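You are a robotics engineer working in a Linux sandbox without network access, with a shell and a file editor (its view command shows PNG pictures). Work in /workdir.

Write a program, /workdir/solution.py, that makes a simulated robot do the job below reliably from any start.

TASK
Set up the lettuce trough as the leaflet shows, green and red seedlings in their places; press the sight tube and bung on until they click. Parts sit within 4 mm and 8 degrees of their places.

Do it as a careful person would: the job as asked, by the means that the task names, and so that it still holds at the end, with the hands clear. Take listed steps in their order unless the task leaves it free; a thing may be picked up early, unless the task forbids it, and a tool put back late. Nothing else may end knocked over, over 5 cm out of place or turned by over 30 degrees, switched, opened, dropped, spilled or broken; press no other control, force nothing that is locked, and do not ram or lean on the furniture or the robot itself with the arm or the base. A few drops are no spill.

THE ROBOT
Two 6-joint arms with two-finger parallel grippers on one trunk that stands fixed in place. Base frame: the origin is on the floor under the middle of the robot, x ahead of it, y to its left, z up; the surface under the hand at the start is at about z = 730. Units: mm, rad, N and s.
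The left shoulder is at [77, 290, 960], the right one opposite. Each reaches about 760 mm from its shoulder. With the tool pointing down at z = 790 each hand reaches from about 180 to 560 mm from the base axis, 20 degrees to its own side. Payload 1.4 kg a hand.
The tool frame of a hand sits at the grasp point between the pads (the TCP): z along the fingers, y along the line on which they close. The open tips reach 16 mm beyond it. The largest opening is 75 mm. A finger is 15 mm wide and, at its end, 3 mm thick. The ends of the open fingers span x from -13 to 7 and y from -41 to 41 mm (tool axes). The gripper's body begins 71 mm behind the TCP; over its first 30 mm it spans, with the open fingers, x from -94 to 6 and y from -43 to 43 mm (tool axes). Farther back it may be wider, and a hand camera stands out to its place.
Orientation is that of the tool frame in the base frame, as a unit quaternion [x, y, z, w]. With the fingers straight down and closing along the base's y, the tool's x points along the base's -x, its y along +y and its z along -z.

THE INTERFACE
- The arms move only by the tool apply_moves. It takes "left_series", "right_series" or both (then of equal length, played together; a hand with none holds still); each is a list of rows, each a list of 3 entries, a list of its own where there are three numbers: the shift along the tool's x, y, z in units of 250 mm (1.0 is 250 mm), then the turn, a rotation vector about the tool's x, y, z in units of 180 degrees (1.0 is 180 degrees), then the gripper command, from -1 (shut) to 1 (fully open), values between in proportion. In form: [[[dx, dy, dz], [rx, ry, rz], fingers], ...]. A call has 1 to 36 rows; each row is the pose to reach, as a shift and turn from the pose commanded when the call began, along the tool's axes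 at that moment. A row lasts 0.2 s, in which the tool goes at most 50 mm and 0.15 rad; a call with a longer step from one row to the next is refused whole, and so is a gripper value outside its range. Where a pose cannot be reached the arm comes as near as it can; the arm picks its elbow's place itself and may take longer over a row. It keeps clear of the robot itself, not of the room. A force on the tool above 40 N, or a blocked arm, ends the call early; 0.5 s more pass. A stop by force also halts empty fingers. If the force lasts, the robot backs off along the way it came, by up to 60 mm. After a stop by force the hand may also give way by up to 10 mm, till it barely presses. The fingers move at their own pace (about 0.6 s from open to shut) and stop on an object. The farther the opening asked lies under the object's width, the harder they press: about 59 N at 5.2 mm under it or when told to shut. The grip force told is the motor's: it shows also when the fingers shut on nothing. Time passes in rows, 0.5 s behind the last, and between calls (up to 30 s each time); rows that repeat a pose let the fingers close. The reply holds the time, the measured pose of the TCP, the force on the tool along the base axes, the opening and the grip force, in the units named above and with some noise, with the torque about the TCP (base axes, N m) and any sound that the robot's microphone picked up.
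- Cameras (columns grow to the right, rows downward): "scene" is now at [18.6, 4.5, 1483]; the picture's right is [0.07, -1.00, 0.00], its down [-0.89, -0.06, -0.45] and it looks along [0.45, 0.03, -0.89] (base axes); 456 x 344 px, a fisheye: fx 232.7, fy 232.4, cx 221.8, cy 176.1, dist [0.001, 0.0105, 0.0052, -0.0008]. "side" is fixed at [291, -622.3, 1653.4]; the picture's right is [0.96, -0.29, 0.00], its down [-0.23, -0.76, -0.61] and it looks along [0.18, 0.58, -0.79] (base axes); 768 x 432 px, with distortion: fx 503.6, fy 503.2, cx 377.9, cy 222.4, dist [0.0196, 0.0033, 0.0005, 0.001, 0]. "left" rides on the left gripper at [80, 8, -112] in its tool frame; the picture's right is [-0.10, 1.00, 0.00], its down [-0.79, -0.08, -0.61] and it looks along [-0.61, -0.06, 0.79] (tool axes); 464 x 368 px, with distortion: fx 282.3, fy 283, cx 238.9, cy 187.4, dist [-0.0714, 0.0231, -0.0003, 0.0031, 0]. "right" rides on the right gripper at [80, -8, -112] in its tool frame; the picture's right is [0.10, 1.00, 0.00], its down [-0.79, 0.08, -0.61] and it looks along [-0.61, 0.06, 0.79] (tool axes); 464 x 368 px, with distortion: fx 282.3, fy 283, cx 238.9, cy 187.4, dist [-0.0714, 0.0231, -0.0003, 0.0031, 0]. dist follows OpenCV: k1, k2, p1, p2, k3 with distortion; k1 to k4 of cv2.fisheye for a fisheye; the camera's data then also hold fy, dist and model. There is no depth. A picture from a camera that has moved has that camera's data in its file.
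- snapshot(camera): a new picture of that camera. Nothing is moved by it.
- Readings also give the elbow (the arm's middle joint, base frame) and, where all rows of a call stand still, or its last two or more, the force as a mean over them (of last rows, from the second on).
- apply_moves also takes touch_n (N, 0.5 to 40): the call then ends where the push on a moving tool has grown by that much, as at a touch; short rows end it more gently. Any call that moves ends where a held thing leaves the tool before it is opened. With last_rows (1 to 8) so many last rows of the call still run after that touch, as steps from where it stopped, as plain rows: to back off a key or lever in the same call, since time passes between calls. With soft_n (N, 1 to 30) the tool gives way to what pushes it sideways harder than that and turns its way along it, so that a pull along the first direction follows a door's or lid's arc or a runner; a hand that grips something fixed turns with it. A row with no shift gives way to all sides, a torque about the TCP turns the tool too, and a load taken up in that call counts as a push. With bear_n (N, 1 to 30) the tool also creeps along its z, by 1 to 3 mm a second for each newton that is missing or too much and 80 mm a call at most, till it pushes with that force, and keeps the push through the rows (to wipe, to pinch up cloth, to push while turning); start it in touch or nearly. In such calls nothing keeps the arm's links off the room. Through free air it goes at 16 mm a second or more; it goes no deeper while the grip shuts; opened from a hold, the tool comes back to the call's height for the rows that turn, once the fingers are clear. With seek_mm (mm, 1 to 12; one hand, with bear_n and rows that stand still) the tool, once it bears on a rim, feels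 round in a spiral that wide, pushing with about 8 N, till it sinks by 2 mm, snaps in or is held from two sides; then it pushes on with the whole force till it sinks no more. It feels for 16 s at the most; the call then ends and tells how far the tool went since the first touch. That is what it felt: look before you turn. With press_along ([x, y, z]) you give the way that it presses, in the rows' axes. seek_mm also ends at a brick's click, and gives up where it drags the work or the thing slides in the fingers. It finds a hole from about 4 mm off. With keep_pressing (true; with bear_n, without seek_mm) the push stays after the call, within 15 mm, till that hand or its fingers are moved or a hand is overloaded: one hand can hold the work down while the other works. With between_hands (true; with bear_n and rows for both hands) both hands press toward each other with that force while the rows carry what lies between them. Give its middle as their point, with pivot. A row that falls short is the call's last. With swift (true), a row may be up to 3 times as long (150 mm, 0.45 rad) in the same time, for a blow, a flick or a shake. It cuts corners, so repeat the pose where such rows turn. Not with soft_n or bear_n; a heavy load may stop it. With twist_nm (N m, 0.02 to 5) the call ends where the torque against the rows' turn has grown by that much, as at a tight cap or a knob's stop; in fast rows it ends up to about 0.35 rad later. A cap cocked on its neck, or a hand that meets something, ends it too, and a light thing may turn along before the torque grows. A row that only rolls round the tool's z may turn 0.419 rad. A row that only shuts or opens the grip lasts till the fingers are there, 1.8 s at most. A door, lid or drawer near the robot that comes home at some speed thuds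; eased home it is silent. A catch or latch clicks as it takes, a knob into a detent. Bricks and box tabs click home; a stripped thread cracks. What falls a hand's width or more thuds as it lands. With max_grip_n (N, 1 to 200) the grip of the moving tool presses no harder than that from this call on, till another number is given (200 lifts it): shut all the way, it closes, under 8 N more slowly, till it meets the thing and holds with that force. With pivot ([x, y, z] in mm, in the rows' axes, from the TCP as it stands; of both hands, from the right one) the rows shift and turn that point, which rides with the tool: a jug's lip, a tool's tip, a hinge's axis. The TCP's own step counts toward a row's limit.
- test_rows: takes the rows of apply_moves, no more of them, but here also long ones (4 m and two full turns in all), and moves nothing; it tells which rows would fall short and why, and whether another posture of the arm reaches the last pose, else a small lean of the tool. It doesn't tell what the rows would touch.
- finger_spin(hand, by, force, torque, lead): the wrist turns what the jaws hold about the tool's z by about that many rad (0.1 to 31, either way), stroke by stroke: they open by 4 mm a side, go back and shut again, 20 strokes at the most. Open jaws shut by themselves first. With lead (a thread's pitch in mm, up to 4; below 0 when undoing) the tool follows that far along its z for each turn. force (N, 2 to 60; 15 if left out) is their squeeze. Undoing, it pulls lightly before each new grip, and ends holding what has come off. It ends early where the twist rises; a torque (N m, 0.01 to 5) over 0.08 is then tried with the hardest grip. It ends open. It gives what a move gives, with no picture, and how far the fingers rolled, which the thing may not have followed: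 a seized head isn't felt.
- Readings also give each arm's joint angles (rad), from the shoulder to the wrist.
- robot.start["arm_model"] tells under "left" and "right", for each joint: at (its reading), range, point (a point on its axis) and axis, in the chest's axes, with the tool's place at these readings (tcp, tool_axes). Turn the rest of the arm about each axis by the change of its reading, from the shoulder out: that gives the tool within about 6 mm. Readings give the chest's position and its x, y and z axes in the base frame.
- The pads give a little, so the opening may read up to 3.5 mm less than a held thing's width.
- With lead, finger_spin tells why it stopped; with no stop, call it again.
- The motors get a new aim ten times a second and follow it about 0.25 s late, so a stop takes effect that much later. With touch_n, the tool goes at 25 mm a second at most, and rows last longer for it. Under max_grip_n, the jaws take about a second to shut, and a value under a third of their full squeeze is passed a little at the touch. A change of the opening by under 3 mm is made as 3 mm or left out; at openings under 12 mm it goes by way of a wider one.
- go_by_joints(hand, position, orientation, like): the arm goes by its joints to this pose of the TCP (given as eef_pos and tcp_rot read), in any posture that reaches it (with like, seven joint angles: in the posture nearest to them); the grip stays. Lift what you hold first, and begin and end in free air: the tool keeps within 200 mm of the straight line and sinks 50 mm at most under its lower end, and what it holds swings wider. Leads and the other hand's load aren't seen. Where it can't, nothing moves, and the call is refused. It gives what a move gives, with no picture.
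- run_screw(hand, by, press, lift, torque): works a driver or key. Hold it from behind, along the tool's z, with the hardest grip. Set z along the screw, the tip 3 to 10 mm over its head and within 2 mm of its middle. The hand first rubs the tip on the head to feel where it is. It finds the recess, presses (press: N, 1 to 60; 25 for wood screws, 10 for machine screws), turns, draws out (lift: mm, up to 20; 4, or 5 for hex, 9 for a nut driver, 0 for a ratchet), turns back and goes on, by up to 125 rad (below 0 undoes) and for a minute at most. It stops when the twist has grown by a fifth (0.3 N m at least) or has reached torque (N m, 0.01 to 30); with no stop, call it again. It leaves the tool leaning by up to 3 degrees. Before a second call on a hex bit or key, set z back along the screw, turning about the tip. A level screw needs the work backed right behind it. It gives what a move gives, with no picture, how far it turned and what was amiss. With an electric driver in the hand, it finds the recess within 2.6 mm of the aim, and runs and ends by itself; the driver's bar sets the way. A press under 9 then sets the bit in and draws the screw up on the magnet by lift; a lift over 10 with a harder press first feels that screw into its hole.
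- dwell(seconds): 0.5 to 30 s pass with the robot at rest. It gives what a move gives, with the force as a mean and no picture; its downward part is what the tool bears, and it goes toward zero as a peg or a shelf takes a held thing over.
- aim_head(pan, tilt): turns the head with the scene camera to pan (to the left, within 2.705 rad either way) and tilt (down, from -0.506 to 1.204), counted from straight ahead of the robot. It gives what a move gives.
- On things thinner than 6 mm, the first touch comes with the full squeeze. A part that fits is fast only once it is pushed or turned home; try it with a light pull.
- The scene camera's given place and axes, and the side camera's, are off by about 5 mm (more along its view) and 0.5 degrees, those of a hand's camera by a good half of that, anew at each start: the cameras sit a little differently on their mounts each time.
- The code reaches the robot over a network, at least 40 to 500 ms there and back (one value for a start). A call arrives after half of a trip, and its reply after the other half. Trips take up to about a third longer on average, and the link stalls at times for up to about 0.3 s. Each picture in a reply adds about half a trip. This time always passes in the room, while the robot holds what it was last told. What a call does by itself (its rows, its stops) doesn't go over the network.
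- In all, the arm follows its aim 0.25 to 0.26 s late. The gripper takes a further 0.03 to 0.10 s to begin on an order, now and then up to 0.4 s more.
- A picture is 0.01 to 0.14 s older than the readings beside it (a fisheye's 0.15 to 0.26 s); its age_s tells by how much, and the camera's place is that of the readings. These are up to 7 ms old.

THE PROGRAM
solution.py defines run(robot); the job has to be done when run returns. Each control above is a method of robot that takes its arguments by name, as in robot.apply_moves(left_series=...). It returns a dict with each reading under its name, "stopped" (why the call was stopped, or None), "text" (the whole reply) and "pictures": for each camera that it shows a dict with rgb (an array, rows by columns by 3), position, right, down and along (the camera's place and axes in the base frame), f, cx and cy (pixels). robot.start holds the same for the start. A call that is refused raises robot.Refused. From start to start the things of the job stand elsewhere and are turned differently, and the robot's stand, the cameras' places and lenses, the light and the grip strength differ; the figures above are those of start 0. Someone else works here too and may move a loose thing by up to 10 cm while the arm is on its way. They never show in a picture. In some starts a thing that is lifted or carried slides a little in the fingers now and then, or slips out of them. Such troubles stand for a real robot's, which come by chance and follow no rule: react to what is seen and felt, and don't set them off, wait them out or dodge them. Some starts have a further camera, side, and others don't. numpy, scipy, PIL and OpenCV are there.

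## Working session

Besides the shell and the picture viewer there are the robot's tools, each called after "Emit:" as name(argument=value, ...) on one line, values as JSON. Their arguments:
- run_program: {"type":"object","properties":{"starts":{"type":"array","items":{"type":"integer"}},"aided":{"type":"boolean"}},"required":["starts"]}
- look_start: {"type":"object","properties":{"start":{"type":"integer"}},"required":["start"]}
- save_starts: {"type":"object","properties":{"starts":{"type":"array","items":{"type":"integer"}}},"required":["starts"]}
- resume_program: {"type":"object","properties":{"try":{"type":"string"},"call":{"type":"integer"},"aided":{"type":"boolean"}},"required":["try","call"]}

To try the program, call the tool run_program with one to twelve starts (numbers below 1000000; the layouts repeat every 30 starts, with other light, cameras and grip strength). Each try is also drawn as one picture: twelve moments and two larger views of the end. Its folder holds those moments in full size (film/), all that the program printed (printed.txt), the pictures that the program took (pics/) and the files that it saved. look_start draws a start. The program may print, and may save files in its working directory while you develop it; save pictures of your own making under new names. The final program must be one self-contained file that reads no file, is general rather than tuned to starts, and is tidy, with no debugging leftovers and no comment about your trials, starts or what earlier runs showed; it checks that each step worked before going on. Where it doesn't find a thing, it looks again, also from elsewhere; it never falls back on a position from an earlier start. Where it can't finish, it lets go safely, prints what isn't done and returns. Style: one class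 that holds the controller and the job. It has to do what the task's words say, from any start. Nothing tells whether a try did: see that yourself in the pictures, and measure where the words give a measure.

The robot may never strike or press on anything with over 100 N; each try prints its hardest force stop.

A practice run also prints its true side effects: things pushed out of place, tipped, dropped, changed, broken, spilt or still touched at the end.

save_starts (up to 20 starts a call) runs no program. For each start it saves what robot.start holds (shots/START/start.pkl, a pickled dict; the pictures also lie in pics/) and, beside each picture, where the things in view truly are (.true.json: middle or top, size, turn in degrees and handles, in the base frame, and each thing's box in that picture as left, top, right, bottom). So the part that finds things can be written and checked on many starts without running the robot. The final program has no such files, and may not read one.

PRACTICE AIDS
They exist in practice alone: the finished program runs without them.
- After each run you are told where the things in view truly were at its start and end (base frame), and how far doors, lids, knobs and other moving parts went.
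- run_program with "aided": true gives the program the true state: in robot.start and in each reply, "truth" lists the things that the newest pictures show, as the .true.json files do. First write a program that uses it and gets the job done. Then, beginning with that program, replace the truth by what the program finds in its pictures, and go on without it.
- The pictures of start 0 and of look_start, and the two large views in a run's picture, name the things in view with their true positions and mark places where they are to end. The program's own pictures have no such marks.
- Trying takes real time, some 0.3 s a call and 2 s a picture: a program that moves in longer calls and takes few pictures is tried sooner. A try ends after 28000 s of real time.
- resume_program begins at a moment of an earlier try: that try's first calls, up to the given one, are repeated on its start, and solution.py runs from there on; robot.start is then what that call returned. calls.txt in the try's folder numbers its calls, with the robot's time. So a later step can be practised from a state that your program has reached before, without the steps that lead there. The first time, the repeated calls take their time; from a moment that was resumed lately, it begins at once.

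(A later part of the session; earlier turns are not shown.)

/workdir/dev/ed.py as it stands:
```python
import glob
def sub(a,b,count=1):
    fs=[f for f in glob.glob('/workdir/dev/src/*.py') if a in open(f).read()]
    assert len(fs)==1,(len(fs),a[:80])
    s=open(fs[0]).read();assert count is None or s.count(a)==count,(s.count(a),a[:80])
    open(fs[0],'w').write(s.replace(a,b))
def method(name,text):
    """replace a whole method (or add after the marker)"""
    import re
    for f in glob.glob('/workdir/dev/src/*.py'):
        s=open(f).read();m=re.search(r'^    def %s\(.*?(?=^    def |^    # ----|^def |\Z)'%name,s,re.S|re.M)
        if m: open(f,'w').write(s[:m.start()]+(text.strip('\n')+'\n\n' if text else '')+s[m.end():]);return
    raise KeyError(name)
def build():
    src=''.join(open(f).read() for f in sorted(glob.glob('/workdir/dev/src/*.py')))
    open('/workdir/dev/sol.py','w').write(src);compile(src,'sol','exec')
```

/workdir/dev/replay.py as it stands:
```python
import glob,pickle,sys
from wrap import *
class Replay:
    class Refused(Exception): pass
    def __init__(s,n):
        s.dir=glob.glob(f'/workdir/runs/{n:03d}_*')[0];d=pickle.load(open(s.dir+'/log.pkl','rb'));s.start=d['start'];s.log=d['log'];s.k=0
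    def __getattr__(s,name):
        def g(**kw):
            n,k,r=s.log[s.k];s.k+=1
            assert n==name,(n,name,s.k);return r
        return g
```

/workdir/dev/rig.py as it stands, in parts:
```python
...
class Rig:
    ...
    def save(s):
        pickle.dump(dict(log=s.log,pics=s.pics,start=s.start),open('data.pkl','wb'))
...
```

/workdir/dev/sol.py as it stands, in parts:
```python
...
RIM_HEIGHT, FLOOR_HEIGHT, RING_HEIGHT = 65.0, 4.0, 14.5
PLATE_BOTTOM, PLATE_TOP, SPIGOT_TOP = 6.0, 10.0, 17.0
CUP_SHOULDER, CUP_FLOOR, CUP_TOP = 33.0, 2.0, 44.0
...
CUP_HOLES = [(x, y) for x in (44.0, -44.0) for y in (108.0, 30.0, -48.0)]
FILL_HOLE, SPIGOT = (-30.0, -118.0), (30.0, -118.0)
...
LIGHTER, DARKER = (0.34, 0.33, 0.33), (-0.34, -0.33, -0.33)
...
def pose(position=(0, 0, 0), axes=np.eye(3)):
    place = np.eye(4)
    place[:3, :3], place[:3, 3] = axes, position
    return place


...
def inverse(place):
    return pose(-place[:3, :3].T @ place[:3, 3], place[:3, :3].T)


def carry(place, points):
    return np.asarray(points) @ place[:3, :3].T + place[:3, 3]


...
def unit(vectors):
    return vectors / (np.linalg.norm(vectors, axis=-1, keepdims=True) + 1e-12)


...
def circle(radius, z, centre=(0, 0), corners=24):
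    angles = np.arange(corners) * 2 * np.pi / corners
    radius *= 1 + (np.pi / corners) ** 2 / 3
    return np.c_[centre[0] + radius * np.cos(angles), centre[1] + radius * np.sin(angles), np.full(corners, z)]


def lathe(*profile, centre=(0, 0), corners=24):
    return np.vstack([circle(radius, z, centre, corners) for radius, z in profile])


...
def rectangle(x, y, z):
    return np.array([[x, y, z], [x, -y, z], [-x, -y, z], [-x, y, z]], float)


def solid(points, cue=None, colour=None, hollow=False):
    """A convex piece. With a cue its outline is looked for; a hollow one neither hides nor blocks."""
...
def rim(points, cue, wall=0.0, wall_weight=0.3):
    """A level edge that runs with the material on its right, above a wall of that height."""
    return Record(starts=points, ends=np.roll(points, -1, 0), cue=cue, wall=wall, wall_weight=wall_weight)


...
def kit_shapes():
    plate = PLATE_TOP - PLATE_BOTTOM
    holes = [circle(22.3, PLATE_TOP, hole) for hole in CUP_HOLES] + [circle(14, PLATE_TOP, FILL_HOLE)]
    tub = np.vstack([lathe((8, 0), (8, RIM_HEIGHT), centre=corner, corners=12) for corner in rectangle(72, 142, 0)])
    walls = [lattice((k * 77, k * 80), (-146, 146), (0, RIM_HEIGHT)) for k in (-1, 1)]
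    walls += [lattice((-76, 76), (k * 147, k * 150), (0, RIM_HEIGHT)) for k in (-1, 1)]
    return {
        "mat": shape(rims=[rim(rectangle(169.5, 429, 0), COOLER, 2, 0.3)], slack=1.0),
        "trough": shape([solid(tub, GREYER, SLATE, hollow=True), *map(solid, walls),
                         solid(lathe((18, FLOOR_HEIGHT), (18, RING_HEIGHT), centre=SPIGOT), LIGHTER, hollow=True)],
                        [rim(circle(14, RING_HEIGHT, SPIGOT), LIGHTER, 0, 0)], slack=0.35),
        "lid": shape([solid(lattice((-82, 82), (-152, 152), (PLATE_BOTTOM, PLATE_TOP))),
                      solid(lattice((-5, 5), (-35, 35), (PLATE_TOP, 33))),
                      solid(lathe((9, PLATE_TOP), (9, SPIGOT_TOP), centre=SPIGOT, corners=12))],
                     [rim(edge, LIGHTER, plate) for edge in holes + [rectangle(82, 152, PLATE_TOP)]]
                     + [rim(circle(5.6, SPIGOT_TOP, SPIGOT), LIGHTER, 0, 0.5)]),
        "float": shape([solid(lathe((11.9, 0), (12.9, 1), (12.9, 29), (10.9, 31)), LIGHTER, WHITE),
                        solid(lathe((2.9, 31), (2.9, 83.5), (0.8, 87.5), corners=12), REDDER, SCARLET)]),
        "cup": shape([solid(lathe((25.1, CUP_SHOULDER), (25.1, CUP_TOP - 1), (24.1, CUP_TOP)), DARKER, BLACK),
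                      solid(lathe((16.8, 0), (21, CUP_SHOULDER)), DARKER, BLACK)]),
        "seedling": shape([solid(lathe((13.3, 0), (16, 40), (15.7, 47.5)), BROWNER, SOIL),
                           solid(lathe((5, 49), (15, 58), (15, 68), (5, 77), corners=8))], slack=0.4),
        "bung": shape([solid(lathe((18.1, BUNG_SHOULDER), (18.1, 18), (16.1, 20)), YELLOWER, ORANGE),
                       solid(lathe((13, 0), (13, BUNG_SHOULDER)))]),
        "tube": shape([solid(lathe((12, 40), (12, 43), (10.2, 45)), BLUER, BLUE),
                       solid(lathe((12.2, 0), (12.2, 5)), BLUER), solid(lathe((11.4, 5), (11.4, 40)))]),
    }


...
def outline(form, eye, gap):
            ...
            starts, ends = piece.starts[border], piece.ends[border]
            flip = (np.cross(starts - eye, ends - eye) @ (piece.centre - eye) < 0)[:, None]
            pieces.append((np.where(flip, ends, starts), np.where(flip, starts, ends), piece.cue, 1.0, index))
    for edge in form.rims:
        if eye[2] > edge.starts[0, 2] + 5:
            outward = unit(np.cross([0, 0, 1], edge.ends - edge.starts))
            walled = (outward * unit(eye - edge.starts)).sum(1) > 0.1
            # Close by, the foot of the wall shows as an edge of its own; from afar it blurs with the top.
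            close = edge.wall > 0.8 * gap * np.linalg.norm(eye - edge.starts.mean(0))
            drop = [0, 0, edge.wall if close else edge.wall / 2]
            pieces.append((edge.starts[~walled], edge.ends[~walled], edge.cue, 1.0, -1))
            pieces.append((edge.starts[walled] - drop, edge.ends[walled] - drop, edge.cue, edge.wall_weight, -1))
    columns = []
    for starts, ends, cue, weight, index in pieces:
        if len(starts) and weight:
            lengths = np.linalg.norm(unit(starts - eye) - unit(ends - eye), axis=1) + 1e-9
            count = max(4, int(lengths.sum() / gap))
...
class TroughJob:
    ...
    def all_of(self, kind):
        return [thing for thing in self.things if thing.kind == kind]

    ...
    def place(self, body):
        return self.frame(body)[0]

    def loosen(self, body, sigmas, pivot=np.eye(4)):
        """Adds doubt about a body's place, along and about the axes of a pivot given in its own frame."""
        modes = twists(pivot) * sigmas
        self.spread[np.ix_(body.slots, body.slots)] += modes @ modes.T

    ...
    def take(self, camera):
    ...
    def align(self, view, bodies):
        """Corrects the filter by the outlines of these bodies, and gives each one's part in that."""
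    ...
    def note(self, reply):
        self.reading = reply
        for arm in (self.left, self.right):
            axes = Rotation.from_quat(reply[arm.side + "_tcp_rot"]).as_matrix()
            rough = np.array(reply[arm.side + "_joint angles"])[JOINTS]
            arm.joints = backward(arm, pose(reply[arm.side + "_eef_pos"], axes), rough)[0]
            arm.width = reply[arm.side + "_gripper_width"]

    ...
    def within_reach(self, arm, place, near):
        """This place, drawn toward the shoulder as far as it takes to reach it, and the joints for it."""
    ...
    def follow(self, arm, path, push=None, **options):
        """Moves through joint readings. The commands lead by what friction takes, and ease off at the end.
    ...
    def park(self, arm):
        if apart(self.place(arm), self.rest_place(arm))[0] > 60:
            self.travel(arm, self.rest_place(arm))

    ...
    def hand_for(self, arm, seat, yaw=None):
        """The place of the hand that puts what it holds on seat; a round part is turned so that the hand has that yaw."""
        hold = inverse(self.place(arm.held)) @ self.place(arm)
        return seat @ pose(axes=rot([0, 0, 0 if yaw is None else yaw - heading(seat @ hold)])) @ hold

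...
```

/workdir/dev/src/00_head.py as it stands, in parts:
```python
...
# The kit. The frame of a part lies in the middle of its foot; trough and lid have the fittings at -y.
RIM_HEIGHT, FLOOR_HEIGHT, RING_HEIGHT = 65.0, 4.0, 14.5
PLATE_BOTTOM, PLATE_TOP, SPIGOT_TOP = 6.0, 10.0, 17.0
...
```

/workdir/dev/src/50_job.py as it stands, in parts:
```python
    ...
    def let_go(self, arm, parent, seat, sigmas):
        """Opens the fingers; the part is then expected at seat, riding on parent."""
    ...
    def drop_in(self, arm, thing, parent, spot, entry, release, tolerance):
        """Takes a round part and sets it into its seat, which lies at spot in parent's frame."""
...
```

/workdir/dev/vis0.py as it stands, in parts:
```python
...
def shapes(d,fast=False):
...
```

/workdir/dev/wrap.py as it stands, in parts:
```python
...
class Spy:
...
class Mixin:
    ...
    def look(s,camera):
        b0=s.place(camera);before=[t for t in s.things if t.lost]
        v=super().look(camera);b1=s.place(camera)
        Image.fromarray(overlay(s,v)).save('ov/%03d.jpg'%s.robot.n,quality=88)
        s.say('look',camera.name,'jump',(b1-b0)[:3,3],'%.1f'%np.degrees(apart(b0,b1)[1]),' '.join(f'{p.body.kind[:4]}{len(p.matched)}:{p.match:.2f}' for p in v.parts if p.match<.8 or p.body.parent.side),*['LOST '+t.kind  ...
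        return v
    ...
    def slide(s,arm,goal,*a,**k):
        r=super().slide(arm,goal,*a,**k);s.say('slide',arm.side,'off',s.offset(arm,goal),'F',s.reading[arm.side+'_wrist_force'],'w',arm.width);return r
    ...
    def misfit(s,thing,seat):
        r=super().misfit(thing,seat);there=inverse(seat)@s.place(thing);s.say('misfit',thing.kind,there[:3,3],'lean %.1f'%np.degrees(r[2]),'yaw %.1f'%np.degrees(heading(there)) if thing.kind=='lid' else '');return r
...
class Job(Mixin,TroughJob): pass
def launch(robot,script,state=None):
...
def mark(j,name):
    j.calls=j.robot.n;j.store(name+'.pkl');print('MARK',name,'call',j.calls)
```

View /tmp/a.png

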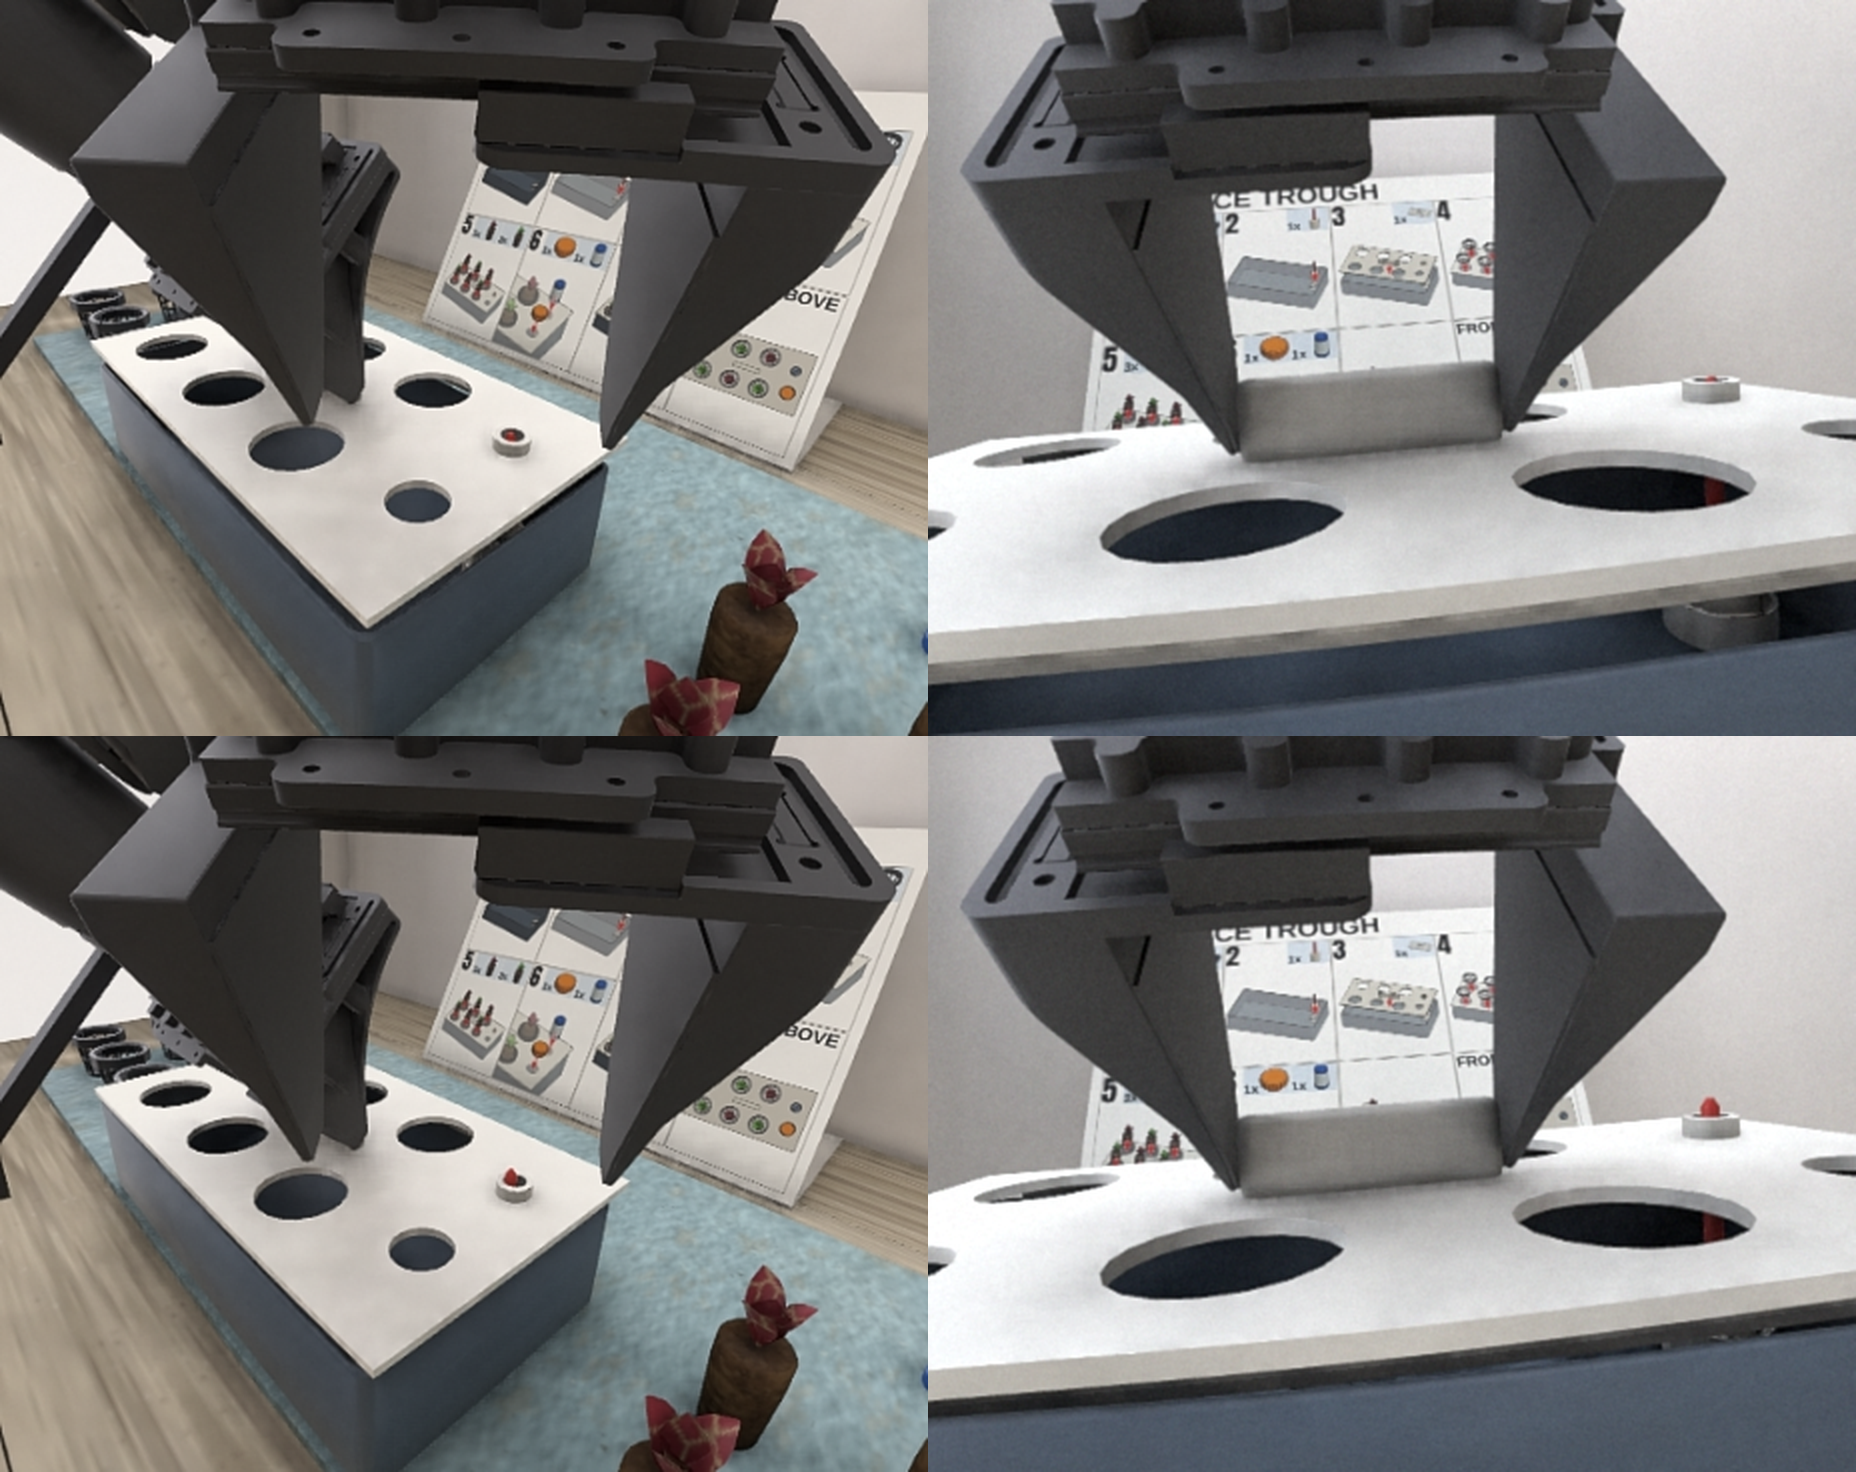

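```bash
cd /workdir/dev; cat > /workdir/solution.py <<'E'
import sys
sys.path.insert(0,'/workdir/dev')
from wrap import *
def script(j):
    L=j.left;cams=[j.right.camera,L.camera]
    def seat(h=0): return j.place(j.trough)@pose([0,0,RIM_HEIGHT-PLATE_BOTTOM+h])
    for k in range(4):
        off=(j.place(j.lid)-seat())[:3,3]*[1,1,0]
        j.slide(L,j.hand_for(L,seat(0)),4,-unit(off)*min(1,np.linalg.norm(off)/2)*1.0)
        [j.look(c) for c in cams];m=j.misfit(j.lid,seat())
        if m[1]<3: break
    mark(j,'lid0')
def run(robot): launch(robot,script,'/workdir/runs/013_start8/lid0.pkl')
E
```

```text
(no output)
```

Emit:
resume_program(try="013_start8", call=73, aided=true)

```text
start 8: the program ran to its end; ended at 125 s after 12 calls; force stops 0; side effects: trough lid is still touched; picture: runs/014_start8/film.png
truly, at the start (base frame, mm): lettuce trough middle [488.0, 30.0, 773.0], turned -90.0 degrees; level float middle [645.0, -205.0, 783.0], turned -90.0 degrees; trough lid middle [662.0, 30.0, 755.0], turned -90.0 degrees; net cup middle [465.0, 265.0, 761.0], turned -90.0 degrees; green lettuce seedling middle [465.0, -280.0, 777.0], turned -90.0 degrees; net cup middle [465.0, 340.0, 761.0], turned -90.0 degrees; red lettuce seedling middle [465.0, -205.0, 777.0], turned -40.0 degrees; net cup middle [465.0, 415.0, 761.0], turned -90.0 degrees; green lettuce seedling middle [545.0, -280.0, 777.0], turned 10.0 degrees; net cup middle [545.0, 265.0, 761.0], turned -90.0 degrees; red lettuce seedling middle [465.0, -355.0, 777.0], turned 60.0 degrees; net cup middle [545.0, 340.0, 761.0], turned -90.0 degrees; green lettuce seedling middle [545.0, -355.0, 777.0], turned 110.0 degrees; net cup middle [545.0, 415.0, 761.0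], turned -90.0 degrees; red lettuce seedling middle [545.0, -205.0, 777.0], turned 160.0 degrees; sight tube middle [645.0, -280.0, 762.0], turned -90.0 degrees
truly, at the end (base frame, mm): lettuce trough middle [488.0, 30.0, 773.0], turned -90.0 degrees; level float middle [519.0, -88.0, 787.0], turned -75.0 degrees; trough lid middle [491.0, 29.0, 822.0], turned -90.0 degrees; net cup middle [465.0, 265.0, 761.0], turned -90.0 degrees; green lettuce seedling middle [465.0, -280.0, 777.0], turned -90.0 degrees; net cup middle [465.0, 340.0, 761.0], turned -90.0 degrees; red lettuce seedling middle [465.0, -205.0, 777.0], turned -40.0 degrees; net cup middle [465.0, 415.0, 761.0], turned -90.0 degrees; green lettuce seedling middle [545.0, -280.0, 777.0], turned 10.0 degrees; net cup middle [545.0, 265.0, 761.0], turned -90.0 degrees; red lettuce seedling middle [465.0, -355.0, 777.0], turned 60.0 degrees; net cup middle [545.0, 340.0, 761.0], turned -90.0 degrees; green lettuce seedling middle [545.0, -355.0, 777.0], turned 110.0 degrees; net cup middle [545.0, 415.0, 761.0], turned -90.0 degrees; red lettuce seedling middle [545.0, -205.0, 777.0], turned 160.0 degrees; sight tube middle [645.0, -280.0, 762.0], turned -90.0 degrees
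#74 t116 slide left off [ 2.2 -2.1  6.6] F [-2.4, 0.9, 1.9] w 69.5
#75 t116 look right jump [0.1 0.4 0.1] 0.0 trou75:0.75 lid186:0.95 fing64:0.73 fing67:0.97  | lid true [ 3. -1. 83.] tilt 1 err [-0.5 -1.6 -0.5] lean 1.3
#76 t116 look left jump [1.  0.7 0.7] 0.3 trou11:0.64 floa5:0.60 lid166:0.99  | lid true [ 3. -1. 83.] tilt 1 err [ 0.5 -0.5  0.4] lean 1.2
#76 t116 misfit lid [ 3.8 -1.6  7.9] lean 1.2 yaw 0.4
#77 t119 slide left off [ 2.2 -1.3  6.5] F [-0.5, 0.2, 0.4] w 69.5
#78 t119 look right jump [0.1 0.5 0.2] 0.1 trou75:0.75 lid185:0.92 fing64:0.64 fing67:0.97  | lid true [ 3. -1. 83.] tilt 1 err [-1.1 -0.2 -1.2] lean 1.2
#79 t119 look left jump [ 0.9 -0.   1.1] 0.1 trou8:0.38 lid167:0.99  | lid true [ 3. -1. 83.] tilt 1 err [-0.2 -0.3 -0.4] lean 1.1
#79 t119 misfit lid [ 3.1 -1.4  7.1] lean 1.1 yaw 0.4
#80 t122 slide left off [ 1.9 -0.7  5.9] F [-1.3, 1.2, 0.1] w 69.5
#81 t122 look right jump [0.1 0.5 0.2] 0.1 trou75:0.76 lid185:0.92 fing64:0.64 fing67:0.97  | lid true [ 3. -1. 83.] tilt 1 err [-1.  -0.  -1.4] lean 1.2
#82 t122 look left jump [ 0.8 -0.3  1. ] 0.1 trou8:0.50 lid166:0.99  | lid true [ 3. -1. 83.] tilt 1 err [-0.3 -0.3 -0.6] lean 1.2
#82 t122 misfit lid [ 3.1 -1.4  6.9] lean 1.2 yaw 0.4
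#83 t124 slide left off [ 1.8 -1.   5.6] F [-1.4, -0.1, -0.3] w 69.5
#84 t124 look right jump [0.1 0.4 0.1] 0.1 trou75:0.75 lid186:0.94 fing64:0.64 fing67:0.97  | lid true [ 3. -1. 83.] tilt 1 err [-1.1 -0.1 -1.5] lean 1.2
#85 t124 look left jump [0.9 0.  1.1] 0.1 trou8:0.38 lid167:0.99  | lid true [ 3. -1. 83.] tilt 1 err [-0.1 -0.3 -0.5] lean 1.2
#85 t124 misfit lid [ 3.2 -1.3  7. ] lean 1.2 yaw 0.3
MARK lid0 call 85
real 23 sim 124 calls 85
```

```bash
cd /workdir/dev; cat > /workdir/solution.py <<'E'
import sys
sys.path.insert(0,'/workdir/dev')
from wrap import *
def script(j):
    L=j.left;cams=[j.right.camera,L.camera]
    def seat(h=0): return j.place(j.trough)@pose([0,0,RIM_HEIGHT-PLATE_BOTTOM+h])
    for k in range(3):
        m=j.misfit(j.lid,seat())
        path=[L.joints]
        for s in np.linspace(0,1,25):
            r=(3.5+k)*min(1,2*(1-s));a=s*6*np.pi
            path.append(j.within_reach(L,j.hand_for(L,seat(m[1]-1)@pose([r*np.cos(a),r*np.sin(a),0])),path[-1])[1])
        j.follow(L,path[1:],np.array([0,0,-2.5]));print(j.reading['left_wrist_force'])
        [j.look(c) for c in cams];m=j.misfit(j.lid,seat())
        if m[1]<3: break
    mark(j,'lid0')
def run(robot): launch(robot,script,'/workdir/runs/014_start8/lid0.pkl')
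E
```

```text
(no output)
```

Emit:
resume_program(try="014_start8", call=85, aided=true)

```text
start 8: the program ran to its end; ended at 132 s after 3 calls; force stops 0; side effects: trough lid is still touched; picture: runs/015_start8/film.png
truly, at the start (base frame, mm): lettuce trough middle [488.0, 30.0, 773.0], turned -90.0 degrees; level float middle [645.0, -205.0, 783.0], turned -90.0 degrees; trough lid middle [662.0, 30.0, 755.0], turned -90.0 degrees; net cup middle [465.0, 265.0, 761.0], turned -90.0 degrees; green lettuce seedling middle [465.0, -280.0, 777.0], turned -90.0 degrees; net cup middle [465.0, 340.0, 761.0], turned -90.0 degrees; red lettuce seedling middle [465.0, -205.0, 777.0], turned -40.0 degrees; net cup middle [465.0, 415.0, 761.0], turned -90.0 degrees; green lettuce seedling middle [545.0, -280.0, 777.0], turned 10.0 degrees; net cup middle [545.0, 265.0, 761.0], turned -90.0 degrees; red lettuce seedling middle [465.0, -355.0, 777.0], turned 60.0 degrees; net cup middle [545.0, 340.0, 761.0], turned -90.0 degrees; green lettuce seedling middle [545.0, -355.0, 777.0], turned 110.0 degrees; net cup middle [545.0, 415.0, 761.0], turned -90.0 degrees; red lettuce seedling middle [545.0, -205.0, 777.0], turned 160.0 degrees; sight tube middle [645.0, -280.0, 762.0], turned -90.0 degrees
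truly, at the end (base frame, mm): lettuce trough middle [488.0, 30.0, 773.0], turned -90.0 degrees; level float middle [519.0, -88.0, 787.0], turned -75.0 degrees; trough lid middle [488.0, 31.0, 817.0], turned -90.0 degrees; net cup middle [465.0, 265.0, 761.0], turned -90.0 degrees; green lettuce seedling middle [465.0, -280.0, 777.0], turned -90.0 degrees; net cup middle [465.0, 340.0, 761.0], turned -90.0 degrees; red lettuce seedling middle [465.0, -205.0, 777.0], turned -40.0 degrees; net cup middle [465.0, 415.0, 761.0], turned -90.0 degrees; green lettuce seedling middle [545.0, -280.0, 777.0], turned 10.0 degrees; net cup middle [545.0, 265.0, 761.0], turned -90.0 degrees; red lettuce seedling middle [465.0, -355.0, 777.0], turned 60.0 degrees; net cup middle [545.0, 340.0, 761.0], turned -90.0 degrees; green lettuce seedling middle [545.0, -355.0, 777.0], turned 110.0 degrees; net cup middle [545.0, 415.0, 761.0], turned -90.0 degrees; red lettuce seedling middle [545.0, -205.0, 777.0], turned 160.0 degrees; sight tube middle [645.0, -280.0, 762.0], turned -90.0 degrees
#85 t124 misfit lid [ 3.2 -1.3  7. ] lean 1.2 yaw 0.3
[0.3, 0.2, -1.3]
#87 t132 look right jump [0.1 0.3 0.1] 0.1 trou73:0.70 lid194:0.96 fing64:0.67 fing67:0.97  | lid true [ 0.  1. 78.] tilt 0 err [-1.7 -1.6 -1.3] lean 0.2
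#88 t132 look left jump [1.  0.4 0.6] 0.1 lid167:1.00  | lid true [ 0.  1. 78.] tilt 0 err [-0.7 -1.  -0.9] lean 0.2
#88 t132 misfit lid [-0.8 -0.   1.6] lean 0.2 yaw -0.2
MARK lid0 call 88
real 15 sim 132 calls 88
```

```bash
cd /workdir/dev; cat > t_tub.py <<'E'
from replay import *
import copy
def load(state):
    j=Job.__new__(Job);vars(j).update(pickle.load(open(state,'rb')));return j
j=load('/workdir/runs/010_start8/float.pkl');R=Replay(12);j.robot=Spy(R,[]);j.robot.n=32
j.note(j.robot.apply_moves());v=j.take(j.right.camera)
s0=j.state.copy(),j.spread.copy()
for H in (63,65,66.5,68,69):
  for hx,hy,r,taper in ((80,150,8,0),(79.5,149.5,8,0),(80,150,5,0),(80,150,3,0),(81,151,8,0)):
    tub=np.vstack([lathe((r,0),(r,H),centre=c,corners=12) for c in rectangle(hx-r,hy-r,0)])
    f=j.shapes['trough'];f.solids[0]=solid(tub,GREYER,SLATE,hollow=True);j.trough.form=f
    j.state,j.spread=s0[0].copy(),s0[1].copy()
    j.loosen(j.trough,[2,2,0,0,0,.01])
    parts=j.align(v,[t for t in j.things if not t.lost]+j.right.fingers)
    p=[p for p in parts if p.body is j.trough][0];m=p.edges.pieces==0
    print(H,hx,hy,r,'match %.2f rms %.2f'%(p.matched[m].mean(),np.sqrt(np.mean(np.minimum(p.misses[m],2)**2))))
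im=cv2.resize(v.picture['rgb'][::-1,::-1],None,fx=3,fy=3,interpolation=cv2.INTER_CUBIC);Image.fromarray(im).save('/tmp/a.png')
E
python3 t_tub.py
```

```text
63 80 150 8 match 0.85 rms 0.92
63 79.5 149.5 8 match 0.72 rms 1.11
63 80 150 5 match 0.84 rms 0.97
63 80 150 3 match 0.75 rms 1.05
63 81 151 8 match 0.84 rms 0.87
65 80 150 8 match 0.86 rms 0.77
65 79.5 149.5 8 match 0.85 rms 0.77
65 80 150 5 match 0.87 rms 0.83
65 80 150 3 match 0.79 rms 0.89
65 81 151 8 match 0.84 rms 0.89
66.5 80 150 8 match 0.80 rms 0.87
66.5 79.5 149.5 8 match 0.88 rms 0.77
66.5 80 150 5 match 0.87 rms 0.86
66.5 80 150 3 match 0.83 rms 0.93
66.5 81 151 8 match 0.62 rms 1.12
68 80 150 8 match 0.53 rms 1.25
68 79.5 149.5 8 match 0.70 rms 1.05
68 80 150 5 match 0.51 rms 1.23
68 80 150 3 match 0.53 rms 1.20
68 81 151 8 match 0.71 rms 1.10
69 80 150 8 match 0.53 rms 1.25
69 79.5 149.5 8 match 0.58 rms 1.26
69 80 150 5 match 0.56 rms 1.37
69 80 150 3 match 0.54 rms 1.32
69 81 151 8 match 0.67 rms 1.07
```

View /tmp/a.png

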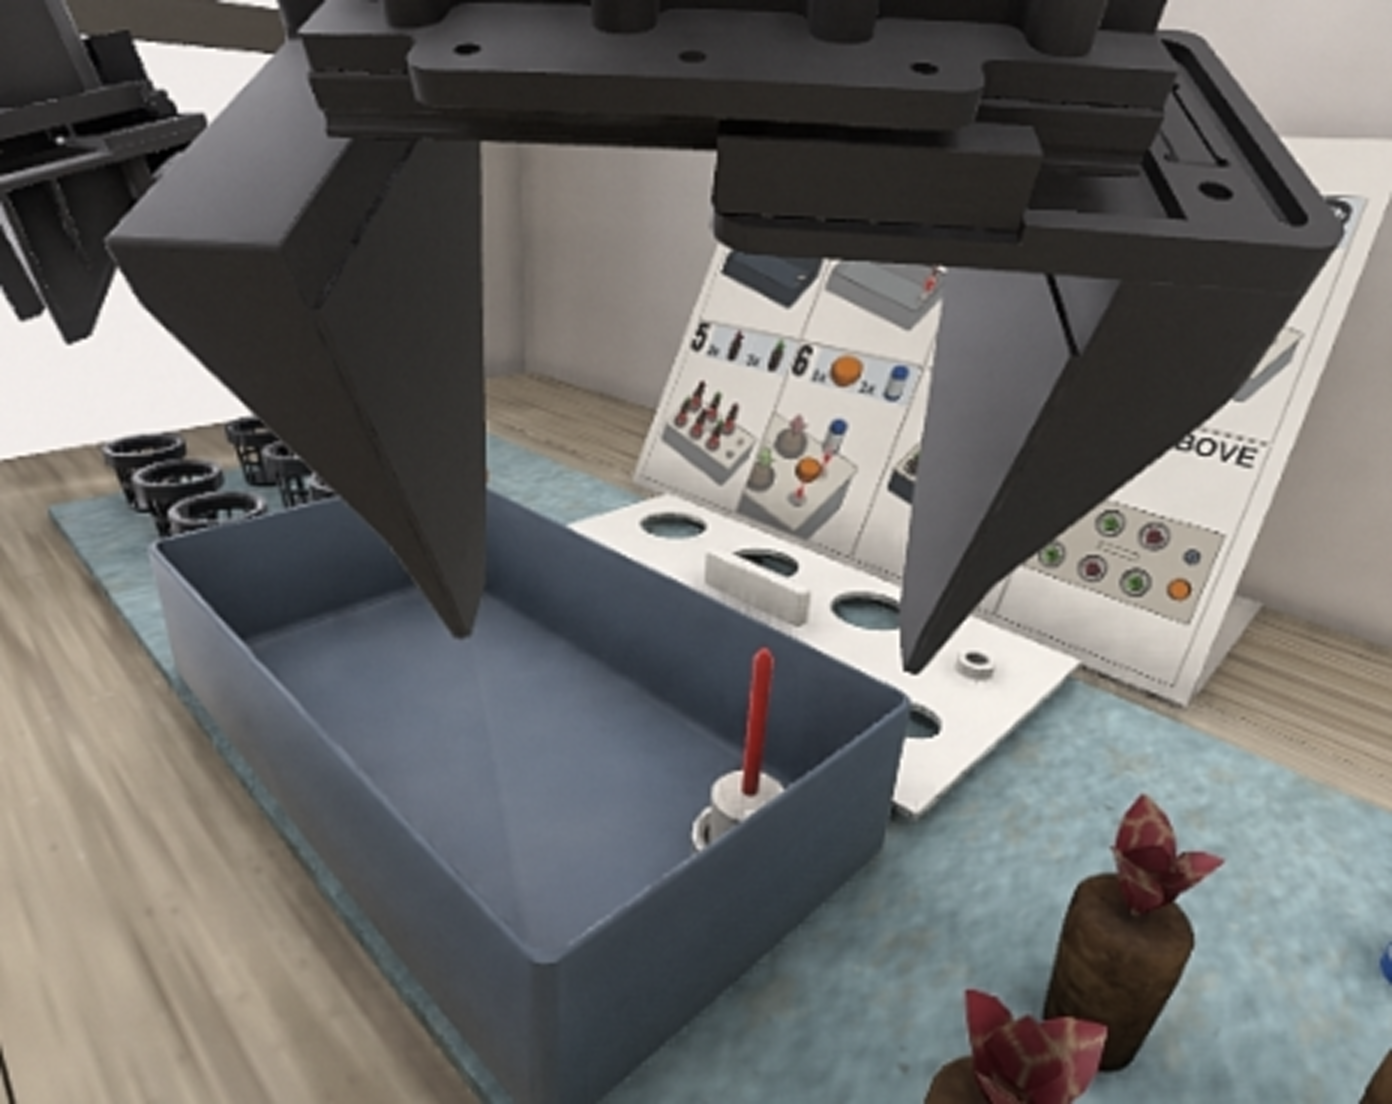

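```bash
cd /workdir/dev; cat > t_tub.py <<'E'
from replay import *
import copy,itertools
def load(state):
    j=Job.__new__(Job);vars(j).update(pickle.load(open(state,'rb')));return j
def views(state,run,upto):
    j=load(state);R=Replay(run);j.robot=Spy(R,[]);out=[]
    for name,kw,r in R.log[:upto]:
        if name=='snapshot':
            cam={'scene':j.head,'left':j.left.camera,'right':j.right.camera}[kw['camera']];R.k=len(out);out.append(cam)
        else: out.append(None)
    return out
res=[]
def trial(H,hx,hy,c,b,z0):
    j=load('/workdir/runs/010_start8/float.pkl');R=Replay(12);j.robot=Spy(R,[]);j.robot.n=32;j.shapes=kit_shapes()
    for t in j.things: t.form=j.shapes[t.kind]
    def ring(x,y,z): return np.vstack([rectangle(x,y-c,z),rectangle(x-c,y,z)])
    tub=np.vstack([ring(hx,hy,H),ring(hx,hy,z0+b+.01),ring(hx-b,hy-b,z0)])
    j.trough.form.solids[0]=solid(tub,GREYER,SLATE,hollow=True)
    j.loosen(j.trough,[2,2,0,0,0,.01]);out=[]
    for name,kw,r in R.log[:8]:
        if name!='snapshot': j.note(j.robot.apply_moves());continue
        v=j.take({'left':j.left.camera,'right':j.right.camera}[kw['camera']])
        parts=j.align(v,[t for t in j.things if not t.lost]+v.camera.parent.fingers)
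        for p in parts:
            if p.body is j.trough: m=p.edges.pieces==0;out.append(np.sqrt(np.mean(np.minimum(p.misses[m],2)**2)))
    rel=carry(inverse(j.place(j.trough)),j.place(j.lid)[:3,3])
    return np.mean(out),np.array(out)*10,rel
for H,(hx,hy),c,(b,z0) in itertools.product((65,66.5,68),((80,150),(79.5,149.5)),(3,5),((0,0),(2,0),(3,0),(5,0),(0,2))):
    r=trial(H,hx,hy,c,b,z0);res.append((r[0],H,hx,c,b,z0,r[1],r[2]))
for r in sorted(res,key=lambda r:r[0])[:14]: print('%.2f'%r[0],*r[1:])
E
python3 t_tub.py
```

```text
0.70 66.5 79.5 5 0 2 [8.6 8.5 2.  8.9] [173.8  -0.1   0. ]
0.71 65 80 5 0 0 [7.9 8.3 3.6 8.6] [172.8  -1.1   0. ]
0.71 66.5 79.5 5 2 0 [8.2 8.9 2.3 8.9] [173.7  -0.1   0. ]
0.73 66.5 79.5 5 3 0 [9.  9.2 1.4 9.4] [173.8   0.1   0. ]
0.73 65 80 3 0 0 [8.3 8.8 3.1 8.9] [172.7  -1.    0. ]
0.74 66.5 79.5 3 0 2 [8.6 9.  2.9 9. ] [173.7  -0.2   0. ]
0.74 66.5 79.5 3 3 0 [9.3 9.1 1.6 9.5] [173.8   0.3   0. ]
0.76 65 80 5 2 0 [7.7 8.2 5.8 8.6] [173.   -0.5   0. ]
0.77 66.5 79.5 5 0 0 [8.2 8.2 5.5 9.1] [173.5  -0.8   0. ]
0.78 66.5 79.5 3 0 0 [8.1 8.6 5.5 8.8] [173.5  -0.8   0. ]
0.78 65 80 5 0 2 [8.2 8.5 5.9 8.6] [173.   -0.5   0. ]
0.79 66.5 80 5 5 0 [8.9 9.  4.2 9.5] [174.    0.9   0. ]
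0.80 66.5 79.5 3 2 0 [8.6 9.1 4.8 9.5] [173.7  -0.1   0. ]
0.82 65 80 3 0 2 [8.7 9.2 5.2 9.5] [172.9  -0.2   0. ]
```

```bash
cd /workdir/dev; python3 - <<'E'
from ed import *
sub("RIM_HEIGHT, FLOOR_HEIGHT, RING_HEIGHT = 65.0, 4.0, 14.5","RIM_HEIGHT, LID_SEAT, FLOOR_HEIGHT, RING_HEIGHT = 66.5, 61.5, 4.0, 14.5")
sub("""    tub = np.vstack([lathe((8, 0), (8, RIM_HEIGHT), centre=corner, corners=12) for corner in rectangle(72, 142, 0)])
""","""    tub = np.vstack([rectangle(x - inset, y - inset, z) for x, y in ((79.5, 144.5), (74.5, 149.5))
                     for inset, z in ((2.5, 0), (0, 2.5), (0, RIM_HEIGHT))])
""")
build()
E
cat > t_lid.py <<'E'
from replay import *
import copy,itertools
def load(state):
    j=Job.__new__(Job);vars(j).update(pickle.load(open(state,'rb')));j.shapes=kit_shapes()
    for t in j.things: t.form=j.shapes[t.kind]
    return j
R=Replay(13)
def trial(hx,hy,plate,rh,rf,dx=0,show=False):
    j=load('/workdir/runs/012_start8/lidover2.pkl');R.k=0;j.robot=Spy(R,[]);j.robot.n=32
    holes=[circle(rh,PLATE_TOP,(h[0]+np.sign(h[0])*dx,h[1])) for h in CUP_HOLES]+[circle(rf,PLATE_TOP,FILL_HOLE)]
    j.lid.form.rims=[rim(e,LIGHTER,plate) for e in holes+[rectangle(hx,hy,PLATE_TOP)]]+j.lid.form.rims[-1:]
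    j.loosen(j.trough,[1,1,0,0,0,.005]);out=[];jumps=[];err=[]
    for name,kw,r in R.log[:14]:
        if name!='snapshot':
            q=j.left.joints;j.note(j.robot.apply_moves());continue
        cam={'left':j.left.camera,'right':j.right.camera}[kw['camera']];v=j.take(cam);b=j.place(j.lid)[:3,3]
        parts=j.align(v,[t for t in j.things if not t.lost]+(cam.parent.fingers if cam.parent.width>70 else []))
        T=j.robot.truth;T=T['things'] if isinstance(T,dict) else T
        tl=[t['centre'] for t in T if t['name']=='trough lid'][0]
        err.append(carry(inverse(j.place(j.trough))@j.place(j.lid),[0,0,16.5])-(np.array(tl)-[488,30,739]))
        for p in parts:
            if p.body is j.lid:
                out.append(np.sqrt(np.mean(np.minimum(p.misses,2)**2)))
                if show and len(out)>8:
                    P=p.edges.points
                    for nm,m in [('near',P[:,0]<-hx+.1),('far',P[:,0]>hx-.1),('right',P[:,1]<-hy+.1),('left',P[:,1]>hy-.1)]+[(str(h),np.hypot(*(P[:,:2]-h).T)<24) for h in CUP_HOLES+[FILL_HOLE,SPIGOT]]:
                        for low in (0,1):
                            mm=m&((P[:,2]<9.9)==low)
                            if mm.any(): print(cam.name,nm,'low' if low else 'top',mm.sum(),(p.misses[mm]*10).round().astype(int)[::max(1,mm.sum()//10)])
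    return np.mean(out),np.mean(err[4::2],0),np.mean(err[5::2],0)
print(trial(82,152,4,22.3,14,show=True))
E
python3 t_lid.py
```

```text
right near low 37 [16 14 13 12 11 10 10  7  7 11  5  4  0]
right far top 24 [2 4 2 3 3 1 2 1 5 6 2 0]
right right low 27 [-14 -14  17  16  16  17  18  18  17  18  19  20  20  20]
right left top 7 [ 2 -1  1  4  3  2  3]
right (44.0, 30.0) top 2 [-1 -1]
right (44.0, 30.0) low 2 [9 8]
right (44.0, -48.0) top 10 [ 2  0  0 -1 -1 -2  1  0  0  1]
right (44.0, -48.0) low 10 [ 14  11 -16 -15 -15 -14 -13  -8  -6  14]
right (-44.0, 108.0) top 5 [5 2 2 2 2]
right (-44.0, 108.0) low 5 [ 12  13  15 -13   4]
right (-44.0, 30.0) top 6 [8 5 3 2 3 3]
right (-44.0, 30.0) low 4 [-16 -15 -13  -3]
right (-44.0, -48.0) top 9 [6 1 1 2 3 0 0 0 1]
right (-44.0, -48.0) low 4 [ 1  1 11 -2]
right (-30.0, -118.0) top 9 [7 3 3 2 3 2 1 2 5]
right (-30.0, -118.0) low 9 [0 0 2 1 1 1 1 5 2]
right (30.0, -118.0) top 8 [1 0 2 0 1 2 1 1]
left near low 43 [ 0  1  0 -1  0 -1  0  1  1  0 -1]
left far top 29 [-2 -2 -1 -2 -3 -1 -1 -1 -1 -4 -4 -4 -4 -3 -2]
left right top 10 [-4 -3 -4 -4 -3 -2 -3 -5 -5 -4]
left left top 7 [-1 -1 -2 -1  0 -1 -1]
left (44.0, 108.0) top 13 [-2 -4 -2 -2  1  1  0 -2  0  0 -3 -5 -3]
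left (44.0, -48.0) top 4 [-3 -4 -8 -3]
left (-44.0, 108.0) top 2 [-3  9]
left (-44.0, 30.0) top 27 [-3 -2 -3 -7 -4 -3 -4 -2 -3 -2 -3 -4 -1 17]
left (-44.0, -48.0) top 25 [-4 -5 -4 -6 -3 -5 -4 -6 -3 -4 -3 -3 -1]
left (-30.0, -118.0) top 3 [-4 -4 -5]
left (30.0, -118.0) top 8 [-4 -3 -4 -1  0  2  5  4]
(np.float64(0.6252718103617825), array([-0.5, -0.1,  0.3]), array([0.1, 0.2, 0.7]))
```

```bash
cd /workdir/dev; python3 - <<'E'
from ed import *
sub("close = edge.wall > 0.8 * gap * np.linalg.norm(eye - edge.starts.mean(0))","close = edge.wall > 0.8 * gap * np.linalg.norm(eye - edge.starts, axis=1).min()")
open('/workdir/dev/src/50_job.py','a').write('''    def rub_in(self, arm, seat, radius, yaw=None):
        """Circles the held part over its seat under a light push, so that it drops in where it fits."""
        height, path = self.misfit(arm.held, seat)[1] - 1, [arm.joints]
        for share in np.linspace(0, 1, 25):
            reach, angle = radius * min(1, 2 - 2 * share), 6 * np.pi * share
            place = seat @ pose([reach * np.cos(angle), reach * np.sin(angle), height])
            path.append(self.within_reach(arm, self.hand_for(arm, place, yaw), path[-1])[1])
        self.follow(arm, path[1:], np.array([0, 0, -2.5]))

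''')
build()
E
cat > /workdir/solution.py <<'E'
import sys
sys.path.insert(0,'/workdir/dev')
from wrap import *
def script(j):
    j.shapes=kit_shapes()
    for t in j.things: t.form=j.shapes[t.kind]
    j.loosen(j.trough,[1,1,0,0,0,.005])
    L=j.left;cams=[j.right.camera,L.camera]
    def seat(h=0): return j.place(j.trough)@pose([0,0,LID_SEAT+h])
    j.let_go(L,j.trough,seat(),[.7,.7,1,.004,.004,.004]);j.look(j.right.camera);j.misfit(j.lid,seat())
    j.park(j.right);mark(j,'lid')
    for k,h in enumerate(CUP_HOLES[:2]):
        cups=[c for c in j.all_of('cup') if c.parent is j.table and not c.lost]
        cup=min(cups,key=lambda c:j.place(c)[0,3]+.3*j.place(c)[1,3])
        print('DROP',j.drop_in(L,cup,j.lid,[*h,PLATE_TOP-CUP_SHOULDER],CUP_SHOULDER,7,2.0))
        j.misfit(cup,j.place(j.lid)@pose([*h,PLATE_TOP-CUP_SHOULDER]));mark(j,'cup%d'%k)
def run(robot): launch(robot,script,'/workdir/runs/015_start8/lid0.pkl')
E
```

```text
(no output)
```

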